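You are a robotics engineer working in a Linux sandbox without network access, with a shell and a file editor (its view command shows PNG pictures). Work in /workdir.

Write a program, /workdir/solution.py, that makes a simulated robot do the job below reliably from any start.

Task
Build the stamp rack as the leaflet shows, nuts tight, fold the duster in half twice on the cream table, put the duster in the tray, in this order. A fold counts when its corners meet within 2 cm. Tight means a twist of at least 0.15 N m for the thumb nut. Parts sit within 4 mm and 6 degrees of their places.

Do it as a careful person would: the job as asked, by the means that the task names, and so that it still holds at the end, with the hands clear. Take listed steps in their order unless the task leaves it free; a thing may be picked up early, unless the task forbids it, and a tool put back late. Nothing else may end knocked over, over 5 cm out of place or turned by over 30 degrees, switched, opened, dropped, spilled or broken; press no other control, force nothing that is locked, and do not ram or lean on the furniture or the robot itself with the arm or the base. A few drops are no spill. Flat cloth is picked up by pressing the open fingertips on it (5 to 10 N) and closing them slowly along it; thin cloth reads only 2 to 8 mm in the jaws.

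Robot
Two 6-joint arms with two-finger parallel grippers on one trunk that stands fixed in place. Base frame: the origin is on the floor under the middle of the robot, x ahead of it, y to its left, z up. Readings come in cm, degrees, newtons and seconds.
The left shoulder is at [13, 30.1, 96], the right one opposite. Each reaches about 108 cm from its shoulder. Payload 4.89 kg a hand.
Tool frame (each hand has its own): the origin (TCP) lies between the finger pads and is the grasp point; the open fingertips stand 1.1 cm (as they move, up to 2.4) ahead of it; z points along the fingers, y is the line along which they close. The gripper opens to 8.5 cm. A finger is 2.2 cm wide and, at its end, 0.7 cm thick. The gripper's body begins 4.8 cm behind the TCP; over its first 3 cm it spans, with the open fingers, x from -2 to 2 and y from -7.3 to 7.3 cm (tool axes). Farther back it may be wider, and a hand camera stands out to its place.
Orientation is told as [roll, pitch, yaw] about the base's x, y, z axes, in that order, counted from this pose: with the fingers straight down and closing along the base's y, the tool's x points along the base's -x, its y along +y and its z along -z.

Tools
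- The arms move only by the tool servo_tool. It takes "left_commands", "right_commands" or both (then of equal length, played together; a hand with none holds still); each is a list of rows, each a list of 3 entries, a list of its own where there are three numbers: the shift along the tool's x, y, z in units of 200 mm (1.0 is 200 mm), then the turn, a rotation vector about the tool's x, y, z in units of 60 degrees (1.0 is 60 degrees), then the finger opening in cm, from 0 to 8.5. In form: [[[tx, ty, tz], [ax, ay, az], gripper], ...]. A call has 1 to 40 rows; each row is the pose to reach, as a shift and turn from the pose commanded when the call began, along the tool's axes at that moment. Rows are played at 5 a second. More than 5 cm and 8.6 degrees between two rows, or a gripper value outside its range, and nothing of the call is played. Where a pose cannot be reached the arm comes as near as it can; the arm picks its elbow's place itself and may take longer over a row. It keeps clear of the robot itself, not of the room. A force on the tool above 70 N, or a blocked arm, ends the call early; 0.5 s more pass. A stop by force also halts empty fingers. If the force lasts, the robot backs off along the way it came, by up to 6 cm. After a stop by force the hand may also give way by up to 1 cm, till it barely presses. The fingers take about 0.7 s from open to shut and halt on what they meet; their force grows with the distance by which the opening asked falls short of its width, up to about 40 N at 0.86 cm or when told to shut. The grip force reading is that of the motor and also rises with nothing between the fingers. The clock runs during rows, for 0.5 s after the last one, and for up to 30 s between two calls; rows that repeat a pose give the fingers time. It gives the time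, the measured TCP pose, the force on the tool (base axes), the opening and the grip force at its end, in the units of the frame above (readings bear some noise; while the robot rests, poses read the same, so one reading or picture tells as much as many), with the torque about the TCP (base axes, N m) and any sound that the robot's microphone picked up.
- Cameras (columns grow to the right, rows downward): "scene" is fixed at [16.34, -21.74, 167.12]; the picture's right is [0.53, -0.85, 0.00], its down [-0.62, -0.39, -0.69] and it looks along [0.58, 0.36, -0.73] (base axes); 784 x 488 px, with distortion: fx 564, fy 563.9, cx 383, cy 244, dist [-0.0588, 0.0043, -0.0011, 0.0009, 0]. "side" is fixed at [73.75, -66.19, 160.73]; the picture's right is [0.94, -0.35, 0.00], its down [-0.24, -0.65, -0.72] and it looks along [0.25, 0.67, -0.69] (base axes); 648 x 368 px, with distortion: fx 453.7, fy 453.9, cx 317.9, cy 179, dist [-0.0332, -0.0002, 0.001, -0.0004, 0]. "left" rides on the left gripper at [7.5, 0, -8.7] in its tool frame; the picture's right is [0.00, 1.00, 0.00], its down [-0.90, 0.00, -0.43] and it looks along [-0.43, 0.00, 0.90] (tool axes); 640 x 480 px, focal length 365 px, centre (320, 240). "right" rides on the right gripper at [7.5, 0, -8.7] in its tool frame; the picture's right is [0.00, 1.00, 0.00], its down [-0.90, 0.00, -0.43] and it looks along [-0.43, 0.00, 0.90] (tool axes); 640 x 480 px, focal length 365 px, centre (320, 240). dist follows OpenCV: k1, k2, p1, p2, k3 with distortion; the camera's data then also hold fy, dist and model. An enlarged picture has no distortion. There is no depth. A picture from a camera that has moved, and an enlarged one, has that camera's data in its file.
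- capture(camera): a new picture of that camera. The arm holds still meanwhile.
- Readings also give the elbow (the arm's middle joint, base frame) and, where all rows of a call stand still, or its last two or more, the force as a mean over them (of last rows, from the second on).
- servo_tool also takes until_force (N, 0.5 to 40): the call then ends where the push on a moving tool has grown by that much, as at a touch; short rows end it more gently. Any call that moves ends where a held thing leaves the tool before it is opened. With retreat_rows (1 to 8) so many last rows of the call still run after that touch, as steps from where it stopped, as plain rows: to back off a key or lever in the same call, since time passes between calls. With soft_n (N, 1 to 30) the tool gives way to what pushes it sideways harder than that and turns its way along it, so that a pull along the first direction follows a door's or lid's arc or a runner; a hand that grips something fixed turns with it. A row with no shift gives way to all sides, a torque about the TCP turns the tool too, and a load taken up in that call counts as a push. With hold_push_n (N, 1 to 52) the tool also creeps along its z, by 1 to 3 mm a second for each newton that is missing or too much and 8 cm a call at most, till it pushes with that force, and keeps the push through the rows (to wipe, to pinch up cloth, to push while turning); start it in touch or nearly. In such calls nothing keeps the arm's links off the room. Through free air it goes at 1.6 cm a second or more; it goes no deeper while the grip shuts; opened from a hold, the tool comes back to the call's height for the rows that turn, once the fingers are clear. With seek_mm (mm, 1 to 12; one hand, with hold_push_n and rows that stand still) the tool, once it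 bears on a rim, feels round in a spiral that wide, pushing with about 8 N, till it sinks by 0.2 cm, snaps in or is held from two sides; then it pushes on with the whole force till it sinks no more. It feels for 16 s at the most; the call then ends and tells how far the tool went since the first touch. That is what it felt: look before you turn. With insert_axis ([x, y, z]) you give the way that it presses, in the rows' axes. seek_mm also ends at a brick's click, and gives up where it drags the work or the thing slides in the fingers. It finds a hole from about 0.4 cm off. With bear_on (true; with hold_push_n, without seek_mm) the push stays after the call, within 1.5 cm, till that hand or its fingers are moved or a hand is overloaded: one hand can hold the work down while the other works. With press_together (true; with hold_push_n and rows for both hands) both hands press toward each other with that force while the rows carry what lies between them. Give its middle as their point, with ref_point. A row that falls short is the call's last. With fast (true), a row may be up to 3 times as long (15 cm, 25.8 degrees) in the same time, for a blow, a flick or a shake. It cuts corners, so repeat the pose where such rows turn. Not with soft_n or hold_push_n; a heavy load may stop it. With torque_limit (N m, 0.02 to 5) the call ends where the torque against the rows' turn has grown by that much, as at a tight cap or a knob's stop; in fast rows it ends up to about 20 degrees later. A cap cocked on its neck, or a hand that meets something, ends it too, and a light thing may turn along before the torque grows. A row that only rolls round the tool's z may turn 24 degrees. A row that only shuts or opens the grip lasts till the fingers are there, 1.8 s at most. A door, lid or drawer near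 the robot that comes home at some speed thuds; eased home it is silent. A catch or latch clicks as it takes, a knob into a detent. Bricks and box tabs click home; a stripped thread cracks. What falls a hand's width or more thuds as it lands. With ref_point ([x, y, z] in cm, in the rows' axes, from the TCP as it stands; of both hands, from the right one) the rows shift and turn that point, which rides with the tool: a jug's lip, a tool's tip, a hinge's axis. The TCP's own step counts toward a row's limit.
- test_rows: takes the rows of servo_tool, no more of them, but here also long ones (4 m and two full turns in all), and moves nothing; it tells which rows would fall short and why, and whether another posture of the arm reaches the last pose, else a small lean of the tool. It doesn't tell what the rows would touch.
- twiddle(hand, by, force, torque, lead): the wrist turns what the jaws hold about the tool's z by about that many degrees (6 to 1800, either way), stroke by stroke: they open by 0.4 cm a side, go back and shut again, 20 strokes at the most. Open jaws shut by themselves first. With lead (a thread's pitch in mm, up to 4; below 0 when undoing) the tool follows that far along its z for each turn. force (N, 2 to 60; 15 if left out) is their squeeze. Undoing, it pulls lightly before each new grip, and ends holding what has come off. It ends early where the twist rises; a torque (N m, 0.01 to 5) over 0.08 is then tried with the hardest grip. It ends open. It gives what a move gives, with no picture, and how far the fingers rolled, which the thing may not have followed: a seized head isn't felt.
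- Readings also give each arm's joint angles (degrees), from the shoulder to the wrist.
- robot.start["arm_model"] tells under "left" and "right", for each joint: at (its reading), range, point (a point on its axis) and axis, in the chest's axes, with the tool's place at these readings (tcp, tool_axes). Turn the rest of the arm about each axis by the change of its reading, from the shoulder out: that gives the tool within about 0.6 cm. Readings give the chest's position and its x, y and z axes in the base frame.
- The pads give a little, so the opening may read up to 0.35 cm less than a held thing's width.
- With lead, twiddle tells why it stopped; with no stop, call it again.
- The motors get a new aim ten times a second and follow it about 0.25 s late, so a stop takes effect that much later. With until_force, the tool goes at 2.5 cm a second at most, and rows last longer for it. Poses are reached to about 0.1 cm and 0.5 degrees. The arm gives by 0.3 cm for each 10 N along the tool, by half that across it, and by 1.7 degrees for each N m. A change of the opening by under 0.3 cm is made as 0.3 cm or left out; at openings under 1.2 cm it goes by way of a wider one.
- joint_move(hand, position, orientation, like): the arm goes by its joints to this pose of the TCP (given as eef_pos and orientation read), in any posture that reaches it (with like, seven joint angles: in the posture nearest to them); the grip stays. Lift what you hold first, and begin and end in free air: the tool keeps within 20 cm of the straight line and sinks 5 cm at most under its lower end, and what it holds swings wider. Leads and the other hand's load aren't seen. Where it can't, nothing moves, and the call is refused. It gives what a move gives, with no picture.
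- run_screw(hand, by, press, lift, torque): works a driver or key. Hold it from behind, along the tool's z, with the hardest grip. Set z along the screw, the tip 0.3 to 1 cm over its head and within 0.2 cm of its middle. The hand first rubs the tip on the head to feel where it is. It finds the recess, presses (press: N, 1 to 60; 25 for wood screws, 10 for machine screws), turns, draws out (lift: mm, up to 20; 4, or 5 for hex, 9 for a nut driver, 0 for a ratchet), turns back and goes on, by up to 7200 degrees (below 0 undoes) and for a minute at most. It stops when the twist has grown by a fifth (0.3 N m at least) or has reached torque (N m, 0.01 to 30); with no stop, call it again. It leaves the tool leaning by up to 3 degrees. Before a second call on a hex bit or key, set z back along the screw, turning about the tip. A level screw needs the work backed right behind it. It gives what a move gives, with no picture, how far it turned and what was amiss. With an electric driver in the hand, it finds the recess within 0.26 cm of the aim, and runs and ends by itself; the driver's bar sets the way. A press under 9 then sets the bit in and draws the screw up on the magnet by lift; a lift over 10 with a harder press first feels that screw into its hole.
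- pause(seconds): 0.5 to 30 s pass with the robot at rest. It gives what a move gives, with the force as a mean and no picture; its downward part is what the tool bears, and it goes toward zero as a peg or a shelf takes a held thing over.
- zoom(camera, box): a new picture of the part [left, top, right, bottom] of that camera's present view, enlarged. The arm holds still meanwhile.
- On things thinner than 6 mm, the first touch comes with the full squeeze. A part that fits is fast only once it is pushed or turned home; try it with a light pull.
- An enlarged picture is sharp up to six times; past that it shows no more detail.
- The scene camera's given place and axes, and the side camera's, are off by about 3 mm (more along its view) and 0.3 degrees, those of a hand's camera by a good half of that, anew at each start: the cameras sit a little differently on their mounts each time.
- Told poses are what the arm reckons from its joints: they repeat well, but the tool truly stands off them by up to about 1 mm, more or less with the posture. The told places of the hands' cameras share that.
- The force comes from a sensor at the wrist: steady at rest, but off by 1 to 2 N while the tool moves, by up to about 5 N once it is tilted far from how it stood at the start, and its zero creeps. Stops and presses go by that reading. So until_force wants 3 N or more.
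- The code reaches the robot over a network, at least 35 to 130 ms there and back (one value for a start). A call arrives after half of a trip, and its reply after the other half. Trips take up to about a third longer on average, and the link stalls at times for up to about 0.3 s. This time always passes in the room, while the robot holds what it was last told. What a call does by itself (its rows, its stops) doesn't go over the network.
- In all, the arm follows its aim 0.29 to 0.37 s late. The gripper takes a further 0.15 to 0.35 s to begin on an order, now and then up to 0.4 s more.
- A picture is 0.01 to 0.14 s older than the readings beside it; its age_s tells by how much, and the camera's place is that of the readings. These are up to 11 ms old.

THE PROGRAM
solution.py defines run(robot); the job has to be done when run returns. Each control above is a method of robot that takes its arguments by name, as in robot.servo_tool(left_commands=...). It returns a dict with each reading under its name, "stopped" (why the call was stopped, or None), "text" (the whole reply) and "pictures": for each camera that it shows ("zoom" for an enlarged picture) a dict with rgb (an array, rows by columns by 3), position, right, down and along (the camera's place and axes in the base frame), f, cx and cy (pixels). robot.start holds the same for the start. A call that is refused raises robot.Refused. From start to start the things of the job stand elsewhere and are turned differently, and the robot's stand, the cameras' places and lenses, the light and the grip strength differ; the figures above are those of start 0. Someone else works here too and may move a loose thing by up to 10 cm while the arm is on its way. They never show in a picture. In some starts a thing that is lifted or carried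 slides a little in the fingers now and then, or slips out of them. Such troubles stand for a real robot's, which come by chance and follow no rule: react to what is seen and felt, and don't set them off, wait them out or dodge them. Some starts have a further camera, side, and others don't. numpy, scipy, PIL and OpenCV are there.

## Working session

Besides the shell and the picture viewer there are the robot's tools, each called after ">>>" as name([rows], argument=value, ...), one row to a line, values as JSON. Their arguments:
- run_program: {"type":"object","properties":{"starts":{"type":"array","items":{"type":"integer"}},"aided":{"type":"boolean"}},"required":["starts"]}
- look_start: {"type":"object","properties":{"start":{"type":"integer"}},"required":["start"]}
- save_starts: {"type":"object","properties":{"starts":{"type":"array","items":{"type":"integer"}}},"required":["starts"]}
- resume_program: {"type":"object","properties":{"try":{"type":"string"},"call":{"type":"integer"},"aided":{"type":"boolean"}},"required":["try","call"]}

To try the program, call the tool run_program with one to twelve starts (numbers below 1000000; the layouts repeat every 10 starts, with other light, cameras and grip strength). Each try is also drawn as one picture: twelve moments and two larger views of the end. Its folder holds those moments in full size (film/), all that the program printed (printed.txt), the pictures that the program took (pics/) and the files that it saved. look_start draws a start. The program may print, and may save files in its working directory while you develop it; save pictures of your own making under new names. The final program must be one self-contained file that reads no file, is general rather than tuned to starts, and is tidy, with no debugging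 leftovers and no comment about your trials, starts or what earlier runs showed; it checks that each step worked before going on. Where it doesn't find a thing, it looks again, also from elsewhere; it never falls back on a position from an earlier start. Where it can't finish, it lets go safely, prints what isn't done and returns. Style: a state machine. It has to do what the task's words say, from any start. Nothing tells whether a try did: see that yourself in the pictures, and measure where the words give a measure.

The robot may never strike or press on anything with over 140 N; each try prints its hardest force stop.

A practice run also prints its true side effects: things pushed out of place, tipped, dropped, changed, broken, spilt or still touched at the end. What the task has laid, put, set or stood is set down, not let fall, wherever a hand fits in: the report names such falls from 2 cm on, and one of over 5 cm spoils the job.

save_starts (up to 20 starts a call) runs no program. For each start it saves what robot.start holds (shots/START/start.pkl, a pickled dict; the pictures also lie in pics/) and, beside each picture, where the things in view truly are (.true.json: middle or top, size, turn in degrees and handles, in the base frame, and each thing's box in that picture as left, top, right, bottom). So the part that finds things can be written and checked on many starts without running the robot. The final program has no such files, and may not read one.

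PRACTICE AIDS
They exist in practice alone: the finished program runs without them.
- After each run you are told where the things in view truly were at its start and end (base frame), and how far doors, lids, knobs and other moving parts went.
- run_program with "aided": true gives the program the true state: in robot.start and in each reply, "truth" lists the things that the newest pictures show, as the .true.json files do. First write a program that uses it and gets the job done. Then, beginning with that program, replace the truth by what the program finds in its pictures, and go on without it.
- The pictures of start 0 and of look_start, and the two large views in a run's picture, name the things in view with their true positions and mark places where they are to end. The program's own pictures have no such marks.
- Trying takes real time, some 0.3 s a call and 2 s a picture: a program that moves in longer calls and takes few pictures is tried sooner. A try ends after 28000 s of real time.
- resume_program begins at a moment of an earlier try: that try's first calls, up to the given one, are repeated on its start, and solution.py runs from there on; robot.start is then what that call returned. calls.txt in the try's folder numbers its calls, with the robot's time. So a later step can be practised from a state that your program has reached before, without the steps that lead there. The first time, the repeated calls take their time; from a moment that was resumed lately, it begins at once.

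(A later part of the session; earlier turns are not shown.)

```bash
cd /workdir && ls && wc -l src/*.py && cat src/00_head.py src/10_geom.py src/15_shapes.py
```

```text
build.py
core.py
dev.py
dev_a.py
dev_log.py
ed.py
exp1.py
lib0.py
mont.py
pics
runs
sh.py
shots
show_truth.py
solution.py
src
start0
tmp
vis.py
   28 src/00_head.py
  109 src/10_geom.py
  187 src/15_shapes.py
  241 src/20_arm.py
  242 src/30_vision.py
  189 src/40_bench.py
  256 src/50_plan.py
  238 src/60_handling.py
  252 src/70_rack.py
   57 src/90_job.py
 1799 total
"""Build the stamp rack, fold the duster twice and put it in the tray.

Lengths are in cm, angles in degrees, forces in N. A pose is a 4 x 4 matrix in the base frame.
The job is a state machine (see Job): each state looks, acts, checks, and names the next state.
"""
import itertools
import math
from collections import namedtuple
from functools import cached_property, lru_cache

import cv2
import numpy as np
from scipy.ndimage import binary_fill_holes
from scipy.spatial import ConvexHull, KDTree
from scipy.spatial.transform import Rotation

TABLE = 74.0
X, Y, Z = np.eye(3)
DOWN = np.diag([-1.0, 1.0, -1.0])
WIDE = 8.5


class Setback(Exception):
    """A step did not work; the state may be tried again."""


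class Slipped(Setback):
    """The fingers no longer hold what they should."""
# ---------------------------------------------------------------- geometry

def norm(v):
    return np.linalg.norm(v, axis=-1)


def unit(v):
    v = np.asarray(v, float)
    return v / np.maximum(norm(v), 1e-9)[..., None]


def wrap(angle, period=360.0):
    return (angle + period / 2) % period - period / 2


def bearing(v):
    return math.degrees(math.atan2(v[1], v[0]))


def heading(angle):
    return np.array([math.cos(math.radians(angle)), math.sin(math.radians(angle)), 0.0])


def angle_between(a, b):
    return math.degrees(math.acos(min(1.0, max(-1.0, unit(a) @ unit(b)))))


def cross(a, b):
    return np.array([a[1] * b[2] - a[2] * b[1], a[2] * b[0] - a[0] * b[2], a[0] * b[1] - a[1] * b[0]])


def turn(vector):
    """The rotation matrix of a rotation vector in degrees."""
    return cv2.Rodrigues(np.radians(np.asarray(vector, float)))[0]


def turn_vector(rotation):
    return Rotation.from_matrix(rotation).as_rotvec(degrees=True)


def swing(a, b):
    """The shortest rotation vector that takes direction a to direction b."""
    axis = cross(a, b)
    if norm(axis) < 1e-6:
        axis = cross(a, X if abs(a[0]) < 0.9 else Y)
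    return unit(axis) * angle_between(a, b)


def pose(position, rotation=None):
    result = np.eye(4)
    result[:3, 3] = position
    if rotation is not None:
        result[:3, :3] = rotation
    return result


def level(position, yaw=0.0):
    return pose(position, turn(Z * yaw))


def inverse(frame):
    return pose(-frame[:3, :3].T @ frame[:3, 3], frame[:3, :3].T)


def apply(frame, points):
    return np.asarray(points, float) @ frame[:3, :3].T + frame[:3, 3]


def shifted(frame, by):
    return pose(frame[:3, 3] + by, frame[:3, :3])


def at_height(point, z):
    return np.array([point[0], point[1], z], float)


def hand_pose(position, yaw=0.0, lean=0.0, toward=0.0):
    """Fingers down and turned by yaw, then leant so that they point toward a bearing."""
    return pose(position, turn(heading(toward - 90) * lean) @ turn(Z * yaw) @ DOWN)


def lean_and_yaw(frame):
    """Split a tool's orientation into its lean (a rotation vector) and its yaw."""
    lean = swing(-Z, frame[:3, 2])
    return lean, bearing(-(turn(-lean) @ frame[:3, 0]))


def box_corners(low, high):
    return np.array(list(itertools.product(*zip(low, high))), float)


def rectangle(depth, width, middle=(0.0, 0.0)):
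    return np.array([(-1, -1), (1, -1), (1, 1), (-1, 1)]) * (depth / 2, width / 2) + middle


def circle(radius, middle=(0.0, 0.0), count=16):
    angles = np.arange(count) * 2 * np.pi / count
    return np.c_[np.cos(angles), np.sin(angles)] * radius + middle


def stations(length, pitch):
    """Evenly spread fractions along a length, about one for each pitch."""
    count = max(1, round(length / pitch))
    return (np.arange(count) + 0.5) / count


def segment_distance(points, a, b):
    share = np.clip((points - a) @ (b - a) / max((b - a) @ (b - a), 1e-9), 0, 1)
    return norm(points - a - share[..., None] * (b - a))
# ---------------------------------------------------------------- the kit

class Shape:
    """A rigid body: convex solids for sight lines and clearance, edge samples for fitting.

    The origin is in the middle of its foot; x points away from the rack's front.
    """

    def __init__(self):
        self.solids, self.samples, self.cloud = [], [], []

    def solid(self, vertices, pitch=0.45):
        hull = ConvexHull(vertices)
        self.solids.append(np.unique(hull.equations.round(5), axis=0))
        for a, b, c in vertices[hull.simplices]:
            count = int(max(norm(a - b), norm(b - c), norm(a - c)) / pitch) + 1
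            i, j = np.triu_indices(count + 1)
            self.cloud.append(a + np.outer(i / count, b - a) + np.outer(1 - j / count, c - a))
        return self

    def block(self, outline, low, high):
        return self.solid(np.array([(x, y, z) for x, y in outline for z in (low, high)]))

    def edge(self, a, b, normals, colour, pitch, sharp=True):
        for share in stations(norm(b - a), pitch):
            self.samples.append((a + share * (b - a), unit(b - a), *normals, sharp, colour))

    def walls(self, outline, low, high, colour, pitch):
        """The edges of an upright prism over an anticlockwise outline."""
        ring = np.c_[outline, np.zeros(len(outline))]
        for a, b, c in zip(ring, np.roll(ring, -1, 0), np.roll(ring, -2, 0)):
            out, following = unit(cross(b - a, Z)), unit(cross(c - b, Z))
            self.edge(a + high * Z, b + high * Z, (out, Z), colour, pitch)
            self.edge(a + low * Z, b + low * Z, (out, -Z), colour, pitch)
            bend = cross(out, following)[2]
            if bend > 0:
                self.edge(b + low * Z, b + high * Z, (out, following), colour, pitch, bend > 0.5)
        return self

    def box(self, depth, width, height, colour, pitch):
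        outline = rectangle(depth, width)
        return self.block(outline, 0, height).walls(outline, 0, height, colour, pitch)

    def hole(self, outline, z, face, colour, pitch):
        """The rim of a hole in a flat face."""
        ring = np.c_[outline, np.full(len(outline), z)]
        for a, b in zip(ring, np.roll(ring, -1, 0)):
            self.edge(a, b, (face, face), colour, pitch)
        return self

    def turned(self, profile, colour, count=32):
        """A body of revolution; the profile lists (radius, height) from below."""
        spokes = np.c_[circle(1.0, count=2 * count), np.zeros(2 * count)]
        slopes = [(0.0, -1.0)]
        slopes += [unit([z1 - z0, r0 - r1]) for (r0, z0), (r1, z1) in zip(profile, profile[1:])]
        slopes += [(0.0, 1.0)]
        for (radius, z), below, above in zip(profile, slopes, slopes[1:]):
            bend = below[0] * above[1] - below[1] * above[0]
            for out in spokes[::2 if radius > 0.7 else 4] if bend > 0 else ():
                normals = [s[0] * out + s[1] * Z for s in (below, above)]
                self.samples.append((radius * out + z * Z, cross(Z, out), *normals, bend > 0.6, colour))
        for (r0, z0), (r1, z1), slope in zip(profile, profile[1:], slopes[1:]):
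            self.solid(np.r_[spokes[::4] * r0 + z0 * Z, spokes[::4] * r1 + z1 * Z])
            for k in range(0, 2 * count, 2):
                normals = [slope[0] * spokes[k + side] + slope[1] * Z for side in (-1, 1)]
                self.edge(spokes[k] * r0 + z0 * Z, spokes[k] * r1 + z1 * Z, normals, colour, 0.22, False)
        return self

    def finish(self):
        columns = (np.array(column) for column in zip(*self.samples))
        self.points, self.tangents, self.first, self.second, self.sharp, self.colours = columns
        cloud = np.concatenate(self.cloud)
        self.middle = (cloud.min(0) + cloud.max(0)) / 2
        cloud = cloud[np.argsort(-norm(cloud - self.middle))]
        self.radius = norm(cloud[0] - self.middle)
        self.hull = cloud[ConvexHull(cloud).vertices]
        self.cloud = cloud[np.unique(np.floor(cloud / 0.45 + 0.5), axis=0, return_index=True)[1]]
        self.core = 0.75 * self.cloud[::len(self.cloud) // 60 + 1] + 0.25 * self.middle
        return self

    def depth(self, points):
        """How far inside the body each point is (below zero: outside)."""
        return -np.min([(points @ s[:, :3].T + s[:, 3]).max(1) for s in self.solids], axis=0)

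    def hides(self, points, eye, grow):
        """Whether the body, grown by a margin, lies between each point and the eye."""
        hidden = np.zeros(len(points), bool)
        for planes in self.solids:
            start = points @ planes[:, :3].T + planes[:, 3] - grow
            rate = (eye - points) @ planes[:, :3].T
            rate[np.abs(rate) < 1e-9] = 1e-9
            enter = np.where(rate < 0, -start / rate, 0).max(1)
            leave = np.where(rate > 0, -start / rate, 1).min(1)
            hidden |= np.maximum(enter, 0) < np.minimum(leave, 1)
        return hidden


BOARD_TOP = 1.6
BASE_TOP, RECESS_FLOOR, SOCKET_FLOOR, SOCKET_Y = 2.2, 1.6, 0.6, 8.8
POST_TOP, STUD_TOP = 9.8, 11.2
BAR_THICK, BAR_FRONT, BAR_BACK = 0.6, -2.2, 1.8
COLLAR_UNDER, COLLAR_TOP, PEG_TOP = 4.7, 5.0, 5.8
SLOT_Y = {"red": 5.0, "blue": 0.0, "green": -5.0}
STUD_PROFILE = [(0.29, POST_TOP), (0.29, STUD_TOP - 0.12), (0.21, STUD_TOP)]


def bar_shape():
    shape = Shape().block([(0.66, -10.2), (0.66, 10.2), (BAR_BACK, -10.2), (BAR_BACK, 10.2)], 0, BAR_THICK)
    flank = [(BAR_FRONT, 0.96), (BAR_FRONT + 0.6, 0.66), (0.66, 0.66)]
    outline = [(BAR_FRONT, -10.2), (BAR_BACK, -10.2), (BAR_BACK, 10.2), (BAR_FRONT, 10.2)]
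    tooth = [(BAR_FRONT, 10.2), (0.66, 10.2)]
    for slot in SLOT_Y.values():
        left, right = ([(x, slot + side * y) for x, y in flank] for side in (1, -1))
        shape.block(tooth + left, 0, BAR_THICK)
        outline += left + right[::-1]
        tooth = right
    shape.block(tooth + [(BAR_FRONT, -10.2), (0.66, -10.2)], 0, BAR_THICK)
    for side in (1, -1):
        shape.hole(circle(0.375, (0, side * SOCKET_Y)), BAR_THICK, Z, "beech", 1.0)
    return shape.walls(outline, 0, BAR_THICK, "beech", 0.5)


def base_shape():
    shape = Shape().box(7.0, 21.0, BASE_TOP, "walnut", 0.7)
    for side in (1, -1):
        shape.hole(rectangle(1.7, 1.7, (0, side * SOCKET_Y)), BASE_TOP, Z, "walnut", 0.3)
    return shape.hole(rectangle(4.76, 7.36), BASE_TOP, Z, "walnut", 0.7)


def board_shape():
    shape = Shape().box(20.0, 24.0, BOARD_TOP, "oak", 1.0)
    for side in (1, -1):
        shape.block(rectangle(5.0, 0.8, (-7.0, 7.0 * side)), BOARD_TOP, BOARD_TOP + 1.0)
    return shape


def stamp_shape(colour):
    shape = Shape().turned([(1.45, 0.0), (1.45, 0.3)], "walnut")
    shape.turned([(1.6, 0.3), (1.6, 1.72), (1.52, 1.8)], colour)
    shape.turned([(0.55, 1.8), (0.55, COLLAR_UNDER)], "beech")
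    shape.turned([(0.92, COLLAR_UNDER), (1.1, 4.88), (1.1, COLLAR_TOP)], "beech")
    return shape.turned([(0.3, COLLAR_TOP), (0.3, PEG_TOP - 0.1), (0.22, PEG_TOP)], "beech")


@lru_cache(maxsize=None)
def shape_of(kind, colour):
    knob = [(0.92, 0.0), (0.85, 0.5), (1.3, 1.2), (1.3, 1.7), (0.9, 2.08), (0.45, 2.2)]
    nut = [(1.13, 0.0), (1.23, 0.1), (1.23, 1.2), (1.03, 1.4)]
    makers = {
        "board": board_shape,
        "base": base_shape,
        "pad": lambda: Shape().box(4.6, 7.2, 1.65, colour, 0.35),
        "post": lambda: Shape().box(1.6, 1.6, POST_TOP, colour, 0.3).turned(STUD_PROFILE, "brass"),
        "bar": bar_shape,
        "nut": lambda: Shape().turned(nut, colour).hole(circle(0.36), 0.0, -Z, colour, 1.0),
        "stamp": lambda: stamp_shape(colour),
        "knob": lambda: Shape().turned(knob, colour).hole(circle(0.36), 0.0, -Z, colour, 1.0),
    }
    return makers[kind]().finish()


class Part:
    """One piece of the kit and what is known about it."""

    def __init__(self, kind, colour):
        self.kind, self.colour = kind, colour
        self.name = f"{colour} stamp" if kind == "stamp" else kind
        self.shape = shape_of(kind, colour)
        self.round = kind in ("nut", "stamp", "knob")
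        self.pose = None
        self.fitted = False

    @property
    def middle(self):
        return apply(self.pose, self.shape.middle)

    @property
    def tilt(self):
        return angle_between(self.pose[:3, 2], Z)

    @property
    def yaw(self):
        return bearing(self.pose[:3, 0])

    @property
    def cloud(self):
        return apply(self.pose, self.shape.cloud)
```

```bash
cd /workdir && cat src/20_arm.py src/30_vision.py
```

```text
# ---------------------------------------------------------------- the arms

CAMERA = np.array([7.5, 0.0, -8.7])
Posture = namedtuple("Posture", "pan roll spare joints")


def fingertip(opening):
    """How far the fingertips stand ahead of the TCP."""
    return math.sqrt(5.715 ** 2 - (opening / 2 - 0.6) ** 2) - 3.285


@lru_cache(maxsize=256)
def hand_boxes(opening):
    """The hand as boxes (low and high corner, tool frame); the first four are the fingers."""
    tip, gap, outer = fingertip(opening), opening / 2, 6.3 + 0.12 * opening
    paired = [(1.1, gap, gap + 0.7, tip - 3.8, tip),
              (0.8, gap + 0.7, gap + 1.35, tip - 3.8, tip - 0.65),
              (1.9, max(gap - 0.3, 0), gap + 3.0, tip - 5.4, tip - 3.8),
              (2.0, min(gap, 2.5), (gap + 3.6 + outer) / 2, tip - 6.9, tip - 5.4),
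              (2.0, min(gap, 2.5), outer, -9.6, tip - 6.9)]
    boxes = []
    for half, near, far, back, front in paired:
        boxes += [((-half, near, back), (half, far, front)), ((-half, -far, back), (half, -near, front))]
    boxes += [((-1.6, -4.3, -9.6), (1.6, 4.3, -4.8)), ((-3.6, -3.8, -20), (3.6, 3.8, -9.6)),
              ((-5.4, -1.6, -12.5), (-3, 1.6, -8)), ((3, -1.5, -13), (10, 1.5, -7.9))]
    return np.array(boxes)


class Arm:
    """One arm: its readings, the pose it was last told to take, and what it can reach."""

    def __init__(self, side, start):
        self.side = side
        model = start["arm_model"][side]
        point, axis = np.array(model["point"]), np.array(model["axis"])
        across = axis[1]
        self.shoulder = point[0] + start["chest position"]
        self.upper = norm(cross(point[3] - point[1], across))
        self.fore = norm(cross(point[4] - point[3], across))
        self.offset = (point[5] - point[0]) @ across
        self.knuckle = abs((point[6] - point[5]) @ axis[5])
        self.length = abs((np.array(model["tcp"]) - point[5]) @ axis[6])
        self.camera_shift = np.zeros(3)
        self.white = None
        self.read(start)
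        self.aim = self.pose
        self.grip = min(self.opening, WIDE)

    def read(self, reply):
        rotation = Rotation.from_euler("xyz", reply[f"{self.side}_orientation"], degrees=True)
        self.pose = pose(reply[f"{self.side}_eef_pos"], rotation.as_matrix() @ DOWN)
        self.force = np.array(reply[f"{self.side}_wrist_force"], float)
        self.torque = np.array(reply[f"{self.side}_torque"], float)
        self.opening = float(reply[f"{self.side}_opening"])

    @property
    def position(self):
        return self.pose[:3, 3]

    def posture(self, frame):
        """The arm's posture for a tool pose; spare is below zero if a limit is passed."""
        along = frame[:3, 2]
        wrist = frame[:3, 3] - self.length * along - self.shoulder
        radius = max(math.hypot(wrist[0], wrist[1]), abs(self.offset) + 1)
        pan = bearing(wrist) - math.degrees(math.asin(self.offset / radius))
        out, across = heading(pan), heading(pan + 90)
        link = cross(along, across)
        squareness = math.sqrt(link @ link)
        link /= max(squareness, 1e-6)
        knuckle = wrist - self.knuckle * link
        end = knuckle - self.offset * across
        span = math.sqrt(end @ end)
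        roll = math.degrees(math.atan2(cross(link, frame[:3, 0]) @ along, -link @ frame[:3, 0]))
        spare = min(self.upper + self.fore - 0.5 - span, span - 24,
                    (171 - abs(roll)) / 3, (squareness - 0.5) * 30)
        raised = math.acos(min(1.0, (self.upper ** 2 + span ** 2 - self.fore ** 2) / (2 * self.upper * span)))
        rise = math.atan2(end[2], end @ out) + raised
        elbow = self.upper * (math.cos(rise) * out + math.sin(rise) * Z)
        joints = np.array([wrist + 8 * along, wrist - 2 * along, wrist, knuckle - 2 * link, knuckle, end, elbow])
        return Posture(pan, roll, spare, joints + self.shoulder)

    def reaches(self, frame, spare=0.0):
        return self.posture(frame).spare >= spare

    def outward(self, point):
        return bearing(np.asarray(point)[:2] - self.shoulder[:2])

    def drawn_in(self, frame):
        """The pose, moved toward the shoulder as far as the arm's length demands."""
        inward = -heading(self.outward(frame[:3, 3]))
        for distance in np.arange(0, 25, 0.25):
            if self.reaches(shifted(frame, inward * distance)):
                return shifted(frame, inward * distance)
        return frame

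    def between(self, start, goal):
        """The way between two poses as a function of its share, and the angle turned on it.

        The hand turns the way round that keeps the last joint inside its range.
        """
        (lean0, yaw0), (lean1, yaw1) = lean_and_yaw(start), lean_and_yaw(goal)
        first, last = self.posture(start), self.posture(goal)
        expected = last.roll + last.pan - first.roll - first.pan
        spin = expected + wrap(yaw1 - yaw0 - expected)

        def way(share):
            rotation = turn(lean0 + share * (lean1 - lean0)) @ turn(Z * (yaw0 + share * spin)) @ DOWN
            return pose(start[:3, 3] + share * (goal[:3, 3] - start[:3, 3]), rotation)

        probes = [way(share)[:3, :3] for share in np.linspace(0, 1, 5)]
        return way, 4 * max(norm(turn_vector(a.T @ b)) for a, b in zip(probes, probes[1:]))

    def line(self, goals, step=4.0, start=None):
        """Poses through the goals, near enough to each other to be rows."""
        poses, start = [], self.aim if start is None else start
        for goal in goals:
            way, angle = self.between(start, goal)
            count = max(1, math.ceil(norm(goal[:3, 3] - start[:3, 3]) / step), math.ceil(angle / 7.8))
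            poses += [way((k + 1) / count) for k in range(count)]
            start = goal
        return poses

    def row(self, frame, grip):
        change = inverse(self.aim) @ frame
        return [(change[:3, 3] / 20).tolist(), (turn_vector(change[:3, :3]) / 60).tolist(), float(grip)]


class Rig:
    """The robot's controls, in terms of poses in the base frame."""

    def __init__(self, robot):
        self.robot = robot
        self.left, self.right = Arm("left", robot.start), Arm("right", robot.start)
        self.reply = robot.start
        self.heard = ""

    def servo(self, commands, **options):
        rows = {f"{arm.side}_commands": rows for arm, rows in commands.items()}
        try:
            self.reply = self.robot.servo_tool(**rows, **options)
        except self.robot.Refused as refusal:
            raise Setback(f"a move was refused: {refusal}") from refusal
        self.left.read(self.reply)
        self.right.read(self.reply)
        self.heard += "".join(line for line in self.reply["text"].splitlines() if "heard" in line)
        return self.reply["stopped"]

    def play(self, tracks, **options):
        """Play equally long lists of (pose, opening). Returns why the call stopped early, or None."""
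        tracks = {arm: list(track) for arm, track in tracks.items()}
        while any(tracks.values()):
            count = 40
            for arm, track in tracks.items():
                turned = [np.trace(arm.aim[:3, :3].T @ frame[:3, :3]) < -0.9 for frame, _ in track[:count]]
                count = max(1, turned.index(True)) if any(turned) else len(turned)
            commands = {arm: [arm.row(*entry) for entry in track[:count]] for arm, track in tracks.items()}
            stopped = self.servo(commands, **options)
            if not stopped and "hand out of" in self.reply["text"]:
                stopped = "out of reach"
            for arm, track in tracks.items():
                arm.aim, arm.grip = track[count - 1]
                del track[:count]
                astray = norm(arm.position - arm.aim[:3, 3]) > 0.8 + 0.07 * norm(arm.force)
                if astray and not stopped and "hold_push_n" not in options:
                    stopped = "fell short"
            for arm in tracks:
                if stopped or "hold_push_n" in options:
                    arm.aim = arm.pose
                elif norm(arm.force) < 5:
                    arm.aim = arm.between(arm.aim, arm.pose)[0](0.35)
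            if stopped:
                return stopped
        return None

    def glide(self, arm, goals, step=4.0, grip=None, rest=0, **options):
        """Move one hand through the goals. Returns why it stopped early, or None."""
        poses = arm.line(goals, step)
        grip = arm.grip if grip is None else grip
        return self.play({arm: [(frame, grip) for frame in poses + poses[-1:] * rest]}, **options)

    def move(self, arm, goals, **options):
        """Move one hand through free air; anything that stops it is a setback."""
        stopped = self.glide(arm, goals, **options)
        if stopped:
            raise Setback(f"the {arm.side} hand stopped on its way ({stopped})")

    def set_grip(self, arm, opening):
        self.play({arm: [(arm.aim, opening)]})

    def settle(self, arm, goal, point=(0.0, 0.0, 0.0), tolerance=0.04, tries=5):
        """Nudge the hand until a point that rides with it is over its place in the goal pose."""
        for _ in range(tries):
            error = apply(goal, point) - apply(arm.pose, point)
            if norm(error[:2]) <= tolerance and abs(error[2]) <= 0.15:
                return
            self.move(arm, [shifted(arm.aim, 0.8 * error)])

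    def roll(self, arm, angle, grip, sink=0.0, step=23.0, lead_in=0, end_grip=None, **options):
        """Turn the hand about its own axis, sinking as it goes."""
        count = max(1, math.ceil(abs(angle) / step))
        shares = [0.0] * lead_in + [(k + 1) / count for k in range(count)]
        rows = [[[0.0, 0.0, share * sink / 20], [0.0, 0.0, share * angle / 60], grip] for share in shares]
        if end_grip is not None:
            rows.append(rows[-1][:2] + [end_grip])
        stopped = self.servo({arm: rows}, **options)
        arm.grip = rows[-1][2]
        arm.aim = arm.pose if stopped or "hold_push_n" in options else arm.aim @ level(Z * sink, angle)
        return stopped

    def calibrate(self, arm):
        """Learn the table's white and, from the open fingers, where the hand's camera really sits."""
        if arm.opening < WIDE - 0.2:
            self.set_grip(arm, WIDE)
        arm.white = self.look(arm).white
        shift, score = camera_offset([self.look(arm, (left, 270, left + 160, 390)) for left in (80, 400)])
        if score > 0.5:
            arm.camera_shift = arm.camera_shift + shift

    def look(self, arm, box=None):
        """A picture from the hand's camera, enlarged if a box is given."""
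        try:
            if box is None:
                picture = self.robot.capture(camera=arm.side)["pictures"][arm.side]
            else:
                picture = self.robot.zoom(camera=arm.side, box=[int(v) for v in box])["pictures"]["zoom"]
        except self.robot.Refused as refusal:
            raise Setback(f"a picture was refused: {refusal}") from refusal
        return View(picture, arm.pose, arm.opening, arm.camera_shift, arm.white)

    def look_at(self, arm, points, margin=1.0):
        """An enlarged picture that just holds the points."""
        local = apply(inverse(arm.pose), points) - CAMERA - arm.camera_shift
        depth = np.maximum(local @ (-0.43, 0.0, 0.903), 1.0)
        pixels = np.c_[local[:, 1], local @ (-0.903, 0.0, -0.43)] * 365 / depth[:, None] + (320, 240)
        border = margin * 365 / depth.min()
        low, high = np.maximum(pixels.min(0) - border, 0), np.minimum(pixels.max(0) + border, (640, 480))
        size = np.array([4, 3]) * math.ceil(np.clip(max((high - low) / (4, 3)), 32, 160))
        if size[0] > 560:
            return self.look(arm)
        corner = np.clip(np.round((low + high - size) / 2), 0, (640, 480) - size)
        return self.look(arm, [*corner, *(corner + size)])
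# ---------------------------------------------------------------- pictures

# Hue, saturation and brightness relative to the table's white, each as
# (zero below, full from, full to, zero above).
ANY = (-999, -998, 998, 999)
COLOURS = {
    "table": (ANY, (-2, -1, 0.10, 0.16), (0.55, 0.68, 8, 9)),
    "walnut": ((-28, -10, 24, 30), (0.06, 0.12, 0.62, 0.8), (0.04, 0.1, 0.7, 0.85)),
    "oak": ((19, 24, 35, 39), (0.17, 0.25, 0.6, 0.72), (0.18, 0.3, 0.95, 1.15)),
    "beech": ((19, 24, 36, 40), (0.15, 0.23, 0.58, 0.7), (0.25, 0.42, 8, 9)),
    "brass": ((34, 39, 60, 68), (0.3, 0.48, 8, 9), (0.12, 0.22, 8, 9)),
    "sheen": ((38, 44, 75, 95), (0.06, 0.12, 8, 9), (1.08, 1.2, 8, 9)),
    "glare": (ANY, ANY, (1.25, 1.35, 8, 9)),
    "black": (ANY, (-2, -1, 0.26, 0.42), (-2, -1, 0.36, 0.52)),
    "purple": ((244, 254, 280, 295), (0.1, 0.25, 8, 9), (0.15, 0.3, 8, 9)),
    "blue": ((205, 215, 238, 248), (0.28, 0.42, 8, 9), (0.15, 0.26, 8, 9)),
    "green": ((120, 135, 165, 180), (0.25, 0.38, 8, 9), (0.1, 0.18, 8, 9)),
    "red": ((-25, -14, 7, 12), (0.3, 0.42, 8, 9), (0.18, 0.3, 8, 9)),
}


def table_white(rgb, guess=None):
    """The table's colour in a picture; the guess where too little of it shows."""
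    pixels = rgb[::4, ::4].reshape(-1, 3).astype(float) + 1
    relative = pixels if guess is None else pixels / guess
    plain = 1 - relative.min(1) / relative.max(1) < (0.3 if guess is None else 0.09)
    pixels = pixels[plain & (pixels.mean(1) > 105)]
    if len(pixels) < 1500:
        return np.full(3, 180.0) if guess is None else guess
    return np.median(pixels[pixels.sum(1) >= np.percentile(pixels.sum(1), 60)], axis=0)


def pick_pixels(image, pixels):
    """The image's values at sub-pixel places of any array shape; zero outside."""
    flat = np.clip(pixels, -9, 9999).astype(np.float32).reshape(-1, 2)
    padded = np.pad(flat, ((0, -len(flat) % 512 + 512), (0, 0))).reshape(-1, 512, 2)
    values = cv2.remap(image, padded, None, cv2.INTER_LINEAR).reshape(-1, *image.shape[2:])
    return values[:len(flat)].reshape(pixels.shape[:-1] + image.shape[2:])


class View:
    """A picture of a hand's camera, with the geometry to measure in it."""

    def __init__(self, picture, tool, opening, camera_shift, white):
        self.rgb = np.ascontiguousarray(picture["rgb"])
        self.tool, self.opening = tool, opening
        self.eye = np.asarray(picture["position"], float) + tool[:3, :3] @ camera_shift
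        self.axes = np.array([picture["right"], picture["down"], picture["along"]], float)
        self.focal = float(picture["f"])
        self.centre = np.array([picture["cx"], picture["cy"]]) - 0.5
        self.white = table_white(self.rgb, white)
        self.maps = {}

    @cached_property
    def image(self):
        return cv2.GaussianBlur((self.rgb / self.white).astype(np.float32), (0, 0), 0.8)

    @cached_property
    def clear(self):
        """One where the picture shows the room, zero where the hand is in the way."""
        mask = np.ones(self.rgb.shape[:2], np.uint8)
        for k, (low, high) in enumerate(hand_boxes(round(self.opening, 2))[:11]):
            margin = 0.06 if k < 4 else 0.1
            corners = self.project(apply(self.tool, box_corners(low - margin, high + margin)))
            cv2.fillConvexPoly(mask, cv2.convexHull(corners.round().astype(np.int32)), 0)
        return cv2.erode(mask, np.ones((5, 5), np.uint8), borderValue=0)

    def project(self, points):
        local = (np.asarray(points, float) - self.eye) @ self.axes.T
        return local[..., :2] * self.focal / np.maximum(local[..., 2:], 0.5) + self.centre

    def scale(self, points):
        """Pixels to the cm at the points."""
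        return self.focal / np.maximum((points - self.eye) @ self.axes[2], 0.5)

    def onto(self, pixels, z):
        """Where the rays through the pixels meet a level plane."""
        rays = (np.asarray(pixels, float) - self.centre) / self.focal @ self.axes[:2] + self.axes[2]
        return self.eye + rays * (z - self.eye[2]) / np.minimum(rays[..., 2:], -0.02)

    def shows(self, points):
        return pick_pixels(self.clear, self.project(points)) > 0

    def likeness(self, colour):
        """For each pixel, from 0 to 1, how well it has the named colour."""
        if colour not in self.maps:
            hsv = cv2.cvtColor(self.image, cv2.COLOR_RGB2HSV)
            hsv[..., 0] = (hsv[..., 0] + 50) % 360 - 50
            result = np.ones(hsv.shape[:2], np.float32)
            for channel, (a, b, c, d) in zip(cv2.split(hsv), COLOURS[colour]):
                result *= np.clip(np.minimum((channel - a) / (b - a), (d - channel) / (d - c)), 0, 1)
            if colour == "brass":
                result = np.maximum.reduce([result, self.likeness("sheen"), self.likeness("glare")])
            self.maps[colour] = result
        return self.maps[colour]

    def colour_at(self, colour, points):
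        return pick_pixels(self.likeness(colour), self.project(points))


def hidden_by(parts, points, eye, grow=-0.12):
    """Which points are behind any of the parts, seen from the eye."""
    hidden = np.zeros(len(points), bool)
    if len(points):
        middle = points.mean(0)
        spread = norm(points - middle).max()
        for part in parts:
            if segment_distance(part.middle, middle, eye) < part.shape.radius + spread + max(grow, 0):
                back = inverse(part.pose)
                hidden |= part.shape.hides(apply(back, points), apply(back, eye), grow)
    return hidden


Edges = namedtuple("Edges", "points pixels normals outline colours")
Fit = namedtuple("Fit", "pose score seen")


def visible_edges(shape, frame, view, others, creases):
    """The edge samples of a shape that the view should show, with their outward picture normals."""
    eye = apply(inverse(frame), view.eye)
    sight = eye - shape.points
    first, second = (shape.first * sight).sum(1) > 0, (shape.second * sight).sum(1) > 0
    outline = first != second
    index = np.flatnonzero(outline | (first & second & shape.sharp & creases))
    index = index[view.shows(apply(frame, shape.points[index]))]
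    outward = unit(shape.first + shape.second)
    index = index[~shape.hides(shape.points[index] + 0.02 * outward[index], eye, -0.02)]
    index = index[~hidden_by(others, apply(frame, shape.points[index]), view.eye)]
    points = apply(frame, shape.points[index])
    pixels = view.project(points)
    along = unit(view.project(points + 0.01 * shape.tangents[index] @ frame[:3, :3].T) - pixels)
    normals = along[:, ::-1] * (1, -1)
    away = view.project(points + 0.01 * outward[index] @ frame[:3, :3].T) - pixels
    normals *= np.where((normals * away).sum(1) < 0, -1, 1)[:, None]
    return Edges(points, pixels, normals, outline[index], shape.colours[index])


def match_edges(view, edges, span):
    """Search across each expected edge for the real one: its offset in pixels and its quality."""
    reach = np.maximum(span * view.scale(edges.points), 2.5)
    steps = np.linspace(-1, 1, 21)
    width = np.maximum(reach / 8, 1.0)[:, None, None]
    normals = edges.normals[:, None]
    line = edges.pixels[:, None] + normals * (reach[:, None] * steps)[..., None]
    sideways = normals[..., ::-1] * (1, -1) * width
    inner, outer = (np.sqrt(0.02 + sum(pick_pixels(view.image, line + side * width * normals + k * sideways)
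                                       for k in (-1, 0, 1)) / 3) for side in (-1, 1))
    change = outer - inner
    contrast = norm(change + 1.5 * (change - change.mean(-1, keepdims=True)))
    contrast *= pick_pixels(view.clear, line) > 0
    fitting = np.full(contrast.shape, 0.7)
    for colour in set(edges.colours[edges.outline]):
        rows = edges.outline & (edges.colours == colour)
        inside, outside = (pick_pixels(view.likeness(colour), (line + side * width * normals)[rows])
                           for side in (-2, 2))
        fitting[rows] = 0.15 + inside * (0.85 - 0.3 * outside)
    peak = np.zeros(contrast.shape, bool)
    peak[:, 1:-1] = (contrast[:, 1:-1] >= contrast[:, :-2]) & (contrast[:, 1:-1] >= contrast[:, 2:])
    quality = peak * fitting * np.tanh(np.maximum(contrast - 0.025, 0) / 0.08)
    rows = np.arange(len(reach))
    best = np.clip((quality * np.exp(-1.2 * steps ** 2)).argmax(1), 1, len(steps) - 2)
    before, at, after = (contrast[rows, best + k] for k in (-1, 0, 1))
    fraction = np.clip(0.5 * (after - before) / np.maximum(2 * at - before - after, 1e-6), -0.5, 0.5)
    return (steps[best] + 0.1 * fraction) * reach, quality[rows, best], reach


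def freedom(shifts=(), turns=()):
    """The ways a fit may move a body: vectors as long as the move that is to be expected."""
    return np.array([[*v, 0, 0, 0] for v in shifts] + [[0, 0, 0, *np.radians(v)] for v in turns]).T


SLIDING = freedom([X, Y], [10 * Z])
FREE = freedom([X, Y, 0.5 * Z], [10 * X, 10 * Y, 10 * Z])
COARSE = (1.2, 0.8, 0.5, 0.3, 0.15)
FINE = (0.4, 0.25, 0.15, 0.08)


def fit_shape(shape, frame, views, ways, spans, others=(), pivot=None):
    """Move a shape, in the given ways, until its edges lie on those in the views."""
    moved = np.zeros(ways.shape[1])
    for span in spans:
        centre = apply(frame, shape.middle if pivot is None else pivot)
        gathered = []
        for view in views:
            edges = visible_edges(shape, frame, view, others, span < 0.35)
            if len(edges.points) > 3:
                offset, quality, reach = match_edges(view, edges, span)
                scale = view.scale(edges.points)
                slant = ((edges.pixels - view.centre) * edges.normals).sum(1) / view.focal
                push = np.c_[edges.normals, -slant] @ view.axes
                rates = np.c_[push, np.cross(edges.points - centre, push)] @ ways
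                gathered.append((rates, offset / scale, quality, reach / scale))
        if not gathered:
            break
        rates, offset, quality, reach = (np.concatenate(column) for column in zip(*gathered))
        step = np.zeros_like(moved)
        for softness in (1.0, 0.5, 0.3, 0.25):
            weight = quality / (1 + ((offset - rates @ step) / (softness * reach)) ** 2) ** 2 / reach ** 2
            step = np.linalg.solve((rates.T * weight) @ rates + np.eye(len(moved)),
                                   (rates.T * weight) @ offset - moved)
        moved += step
        twist = ways @ step
        rotation = turn(np.degrees(twist[3:]))
        frame = pose(centre + twist[:3] - rotation @ centre, rotation) @ frame
    return Fit(frame, *agreement(shape, frame, views, others))


def agreement(shape, frame, views, others=()):
    """How well, from 0 to 1, the views show the shape's outline at this pose, and at how many samples."""
    marks = []
    for view in views:
        edges = visible_edges(shape, frame, view, others, False)
        if len(edges.points) > 3:
            offset, quality, reach = match_edges(view, edges, 0.2)
            marks.append(quality * np.exp(-2 * (offset / reach) ** 2))
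    marks = np.concatenate(marks) if marks else np.zeros(0)
    return marks.sum() / (len(marks) + 4), len(marks)


def finger_shape(opening):
    """The two finger pads, in axes that are the tool's z, x and y."""
    tip, corner = fingertip(opening), 0.4
    arc = circle(corner, count=24)
    outline = np.r_[[(tip - 3.4, -1.1)], arc[[*range(18, 24), 0]] + (tip - corner, corner - 1.1),
                    arc[:7] + (tip - corner, 1.1 - corner), [(tip - 3.4, 1.1)]]
    shape, gap = Shape(), opening / 2 + 0.03
    for low in (gap, -gap - 0.66):
        shape.block(outline, low, low + 0.66).walls(outline, low, low + 0.66, "black", 0.06)
    shape.samples = [s for s in shape.samples
                     if s[0][0] > tip - (2.6 if s[0][1] < 0 else 0.9)]
    return shape.finish()


def camera_offset(views):
    """How far the camera sits from its told place (tool axes), from views of the open fingers."""
    tool = views[0].tool
    for view in views:
        view.clear = np.ones(view.rgb.shape[:2], np.uint8)
    frame = tool @ pose((0, 0, 0), np.c_[Z, X, Y])
    fit = fit_shape(finger_shape(views[0].opening), frame, views, freedom([X, Y, Z]),
                    (0.6, 0.4, 0.25, 0.15, 0.08, 0.04))
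    return tool[:3, :3].T @ (frame[:3, 3] - fit.pose[:3, 3]), fit.score
```

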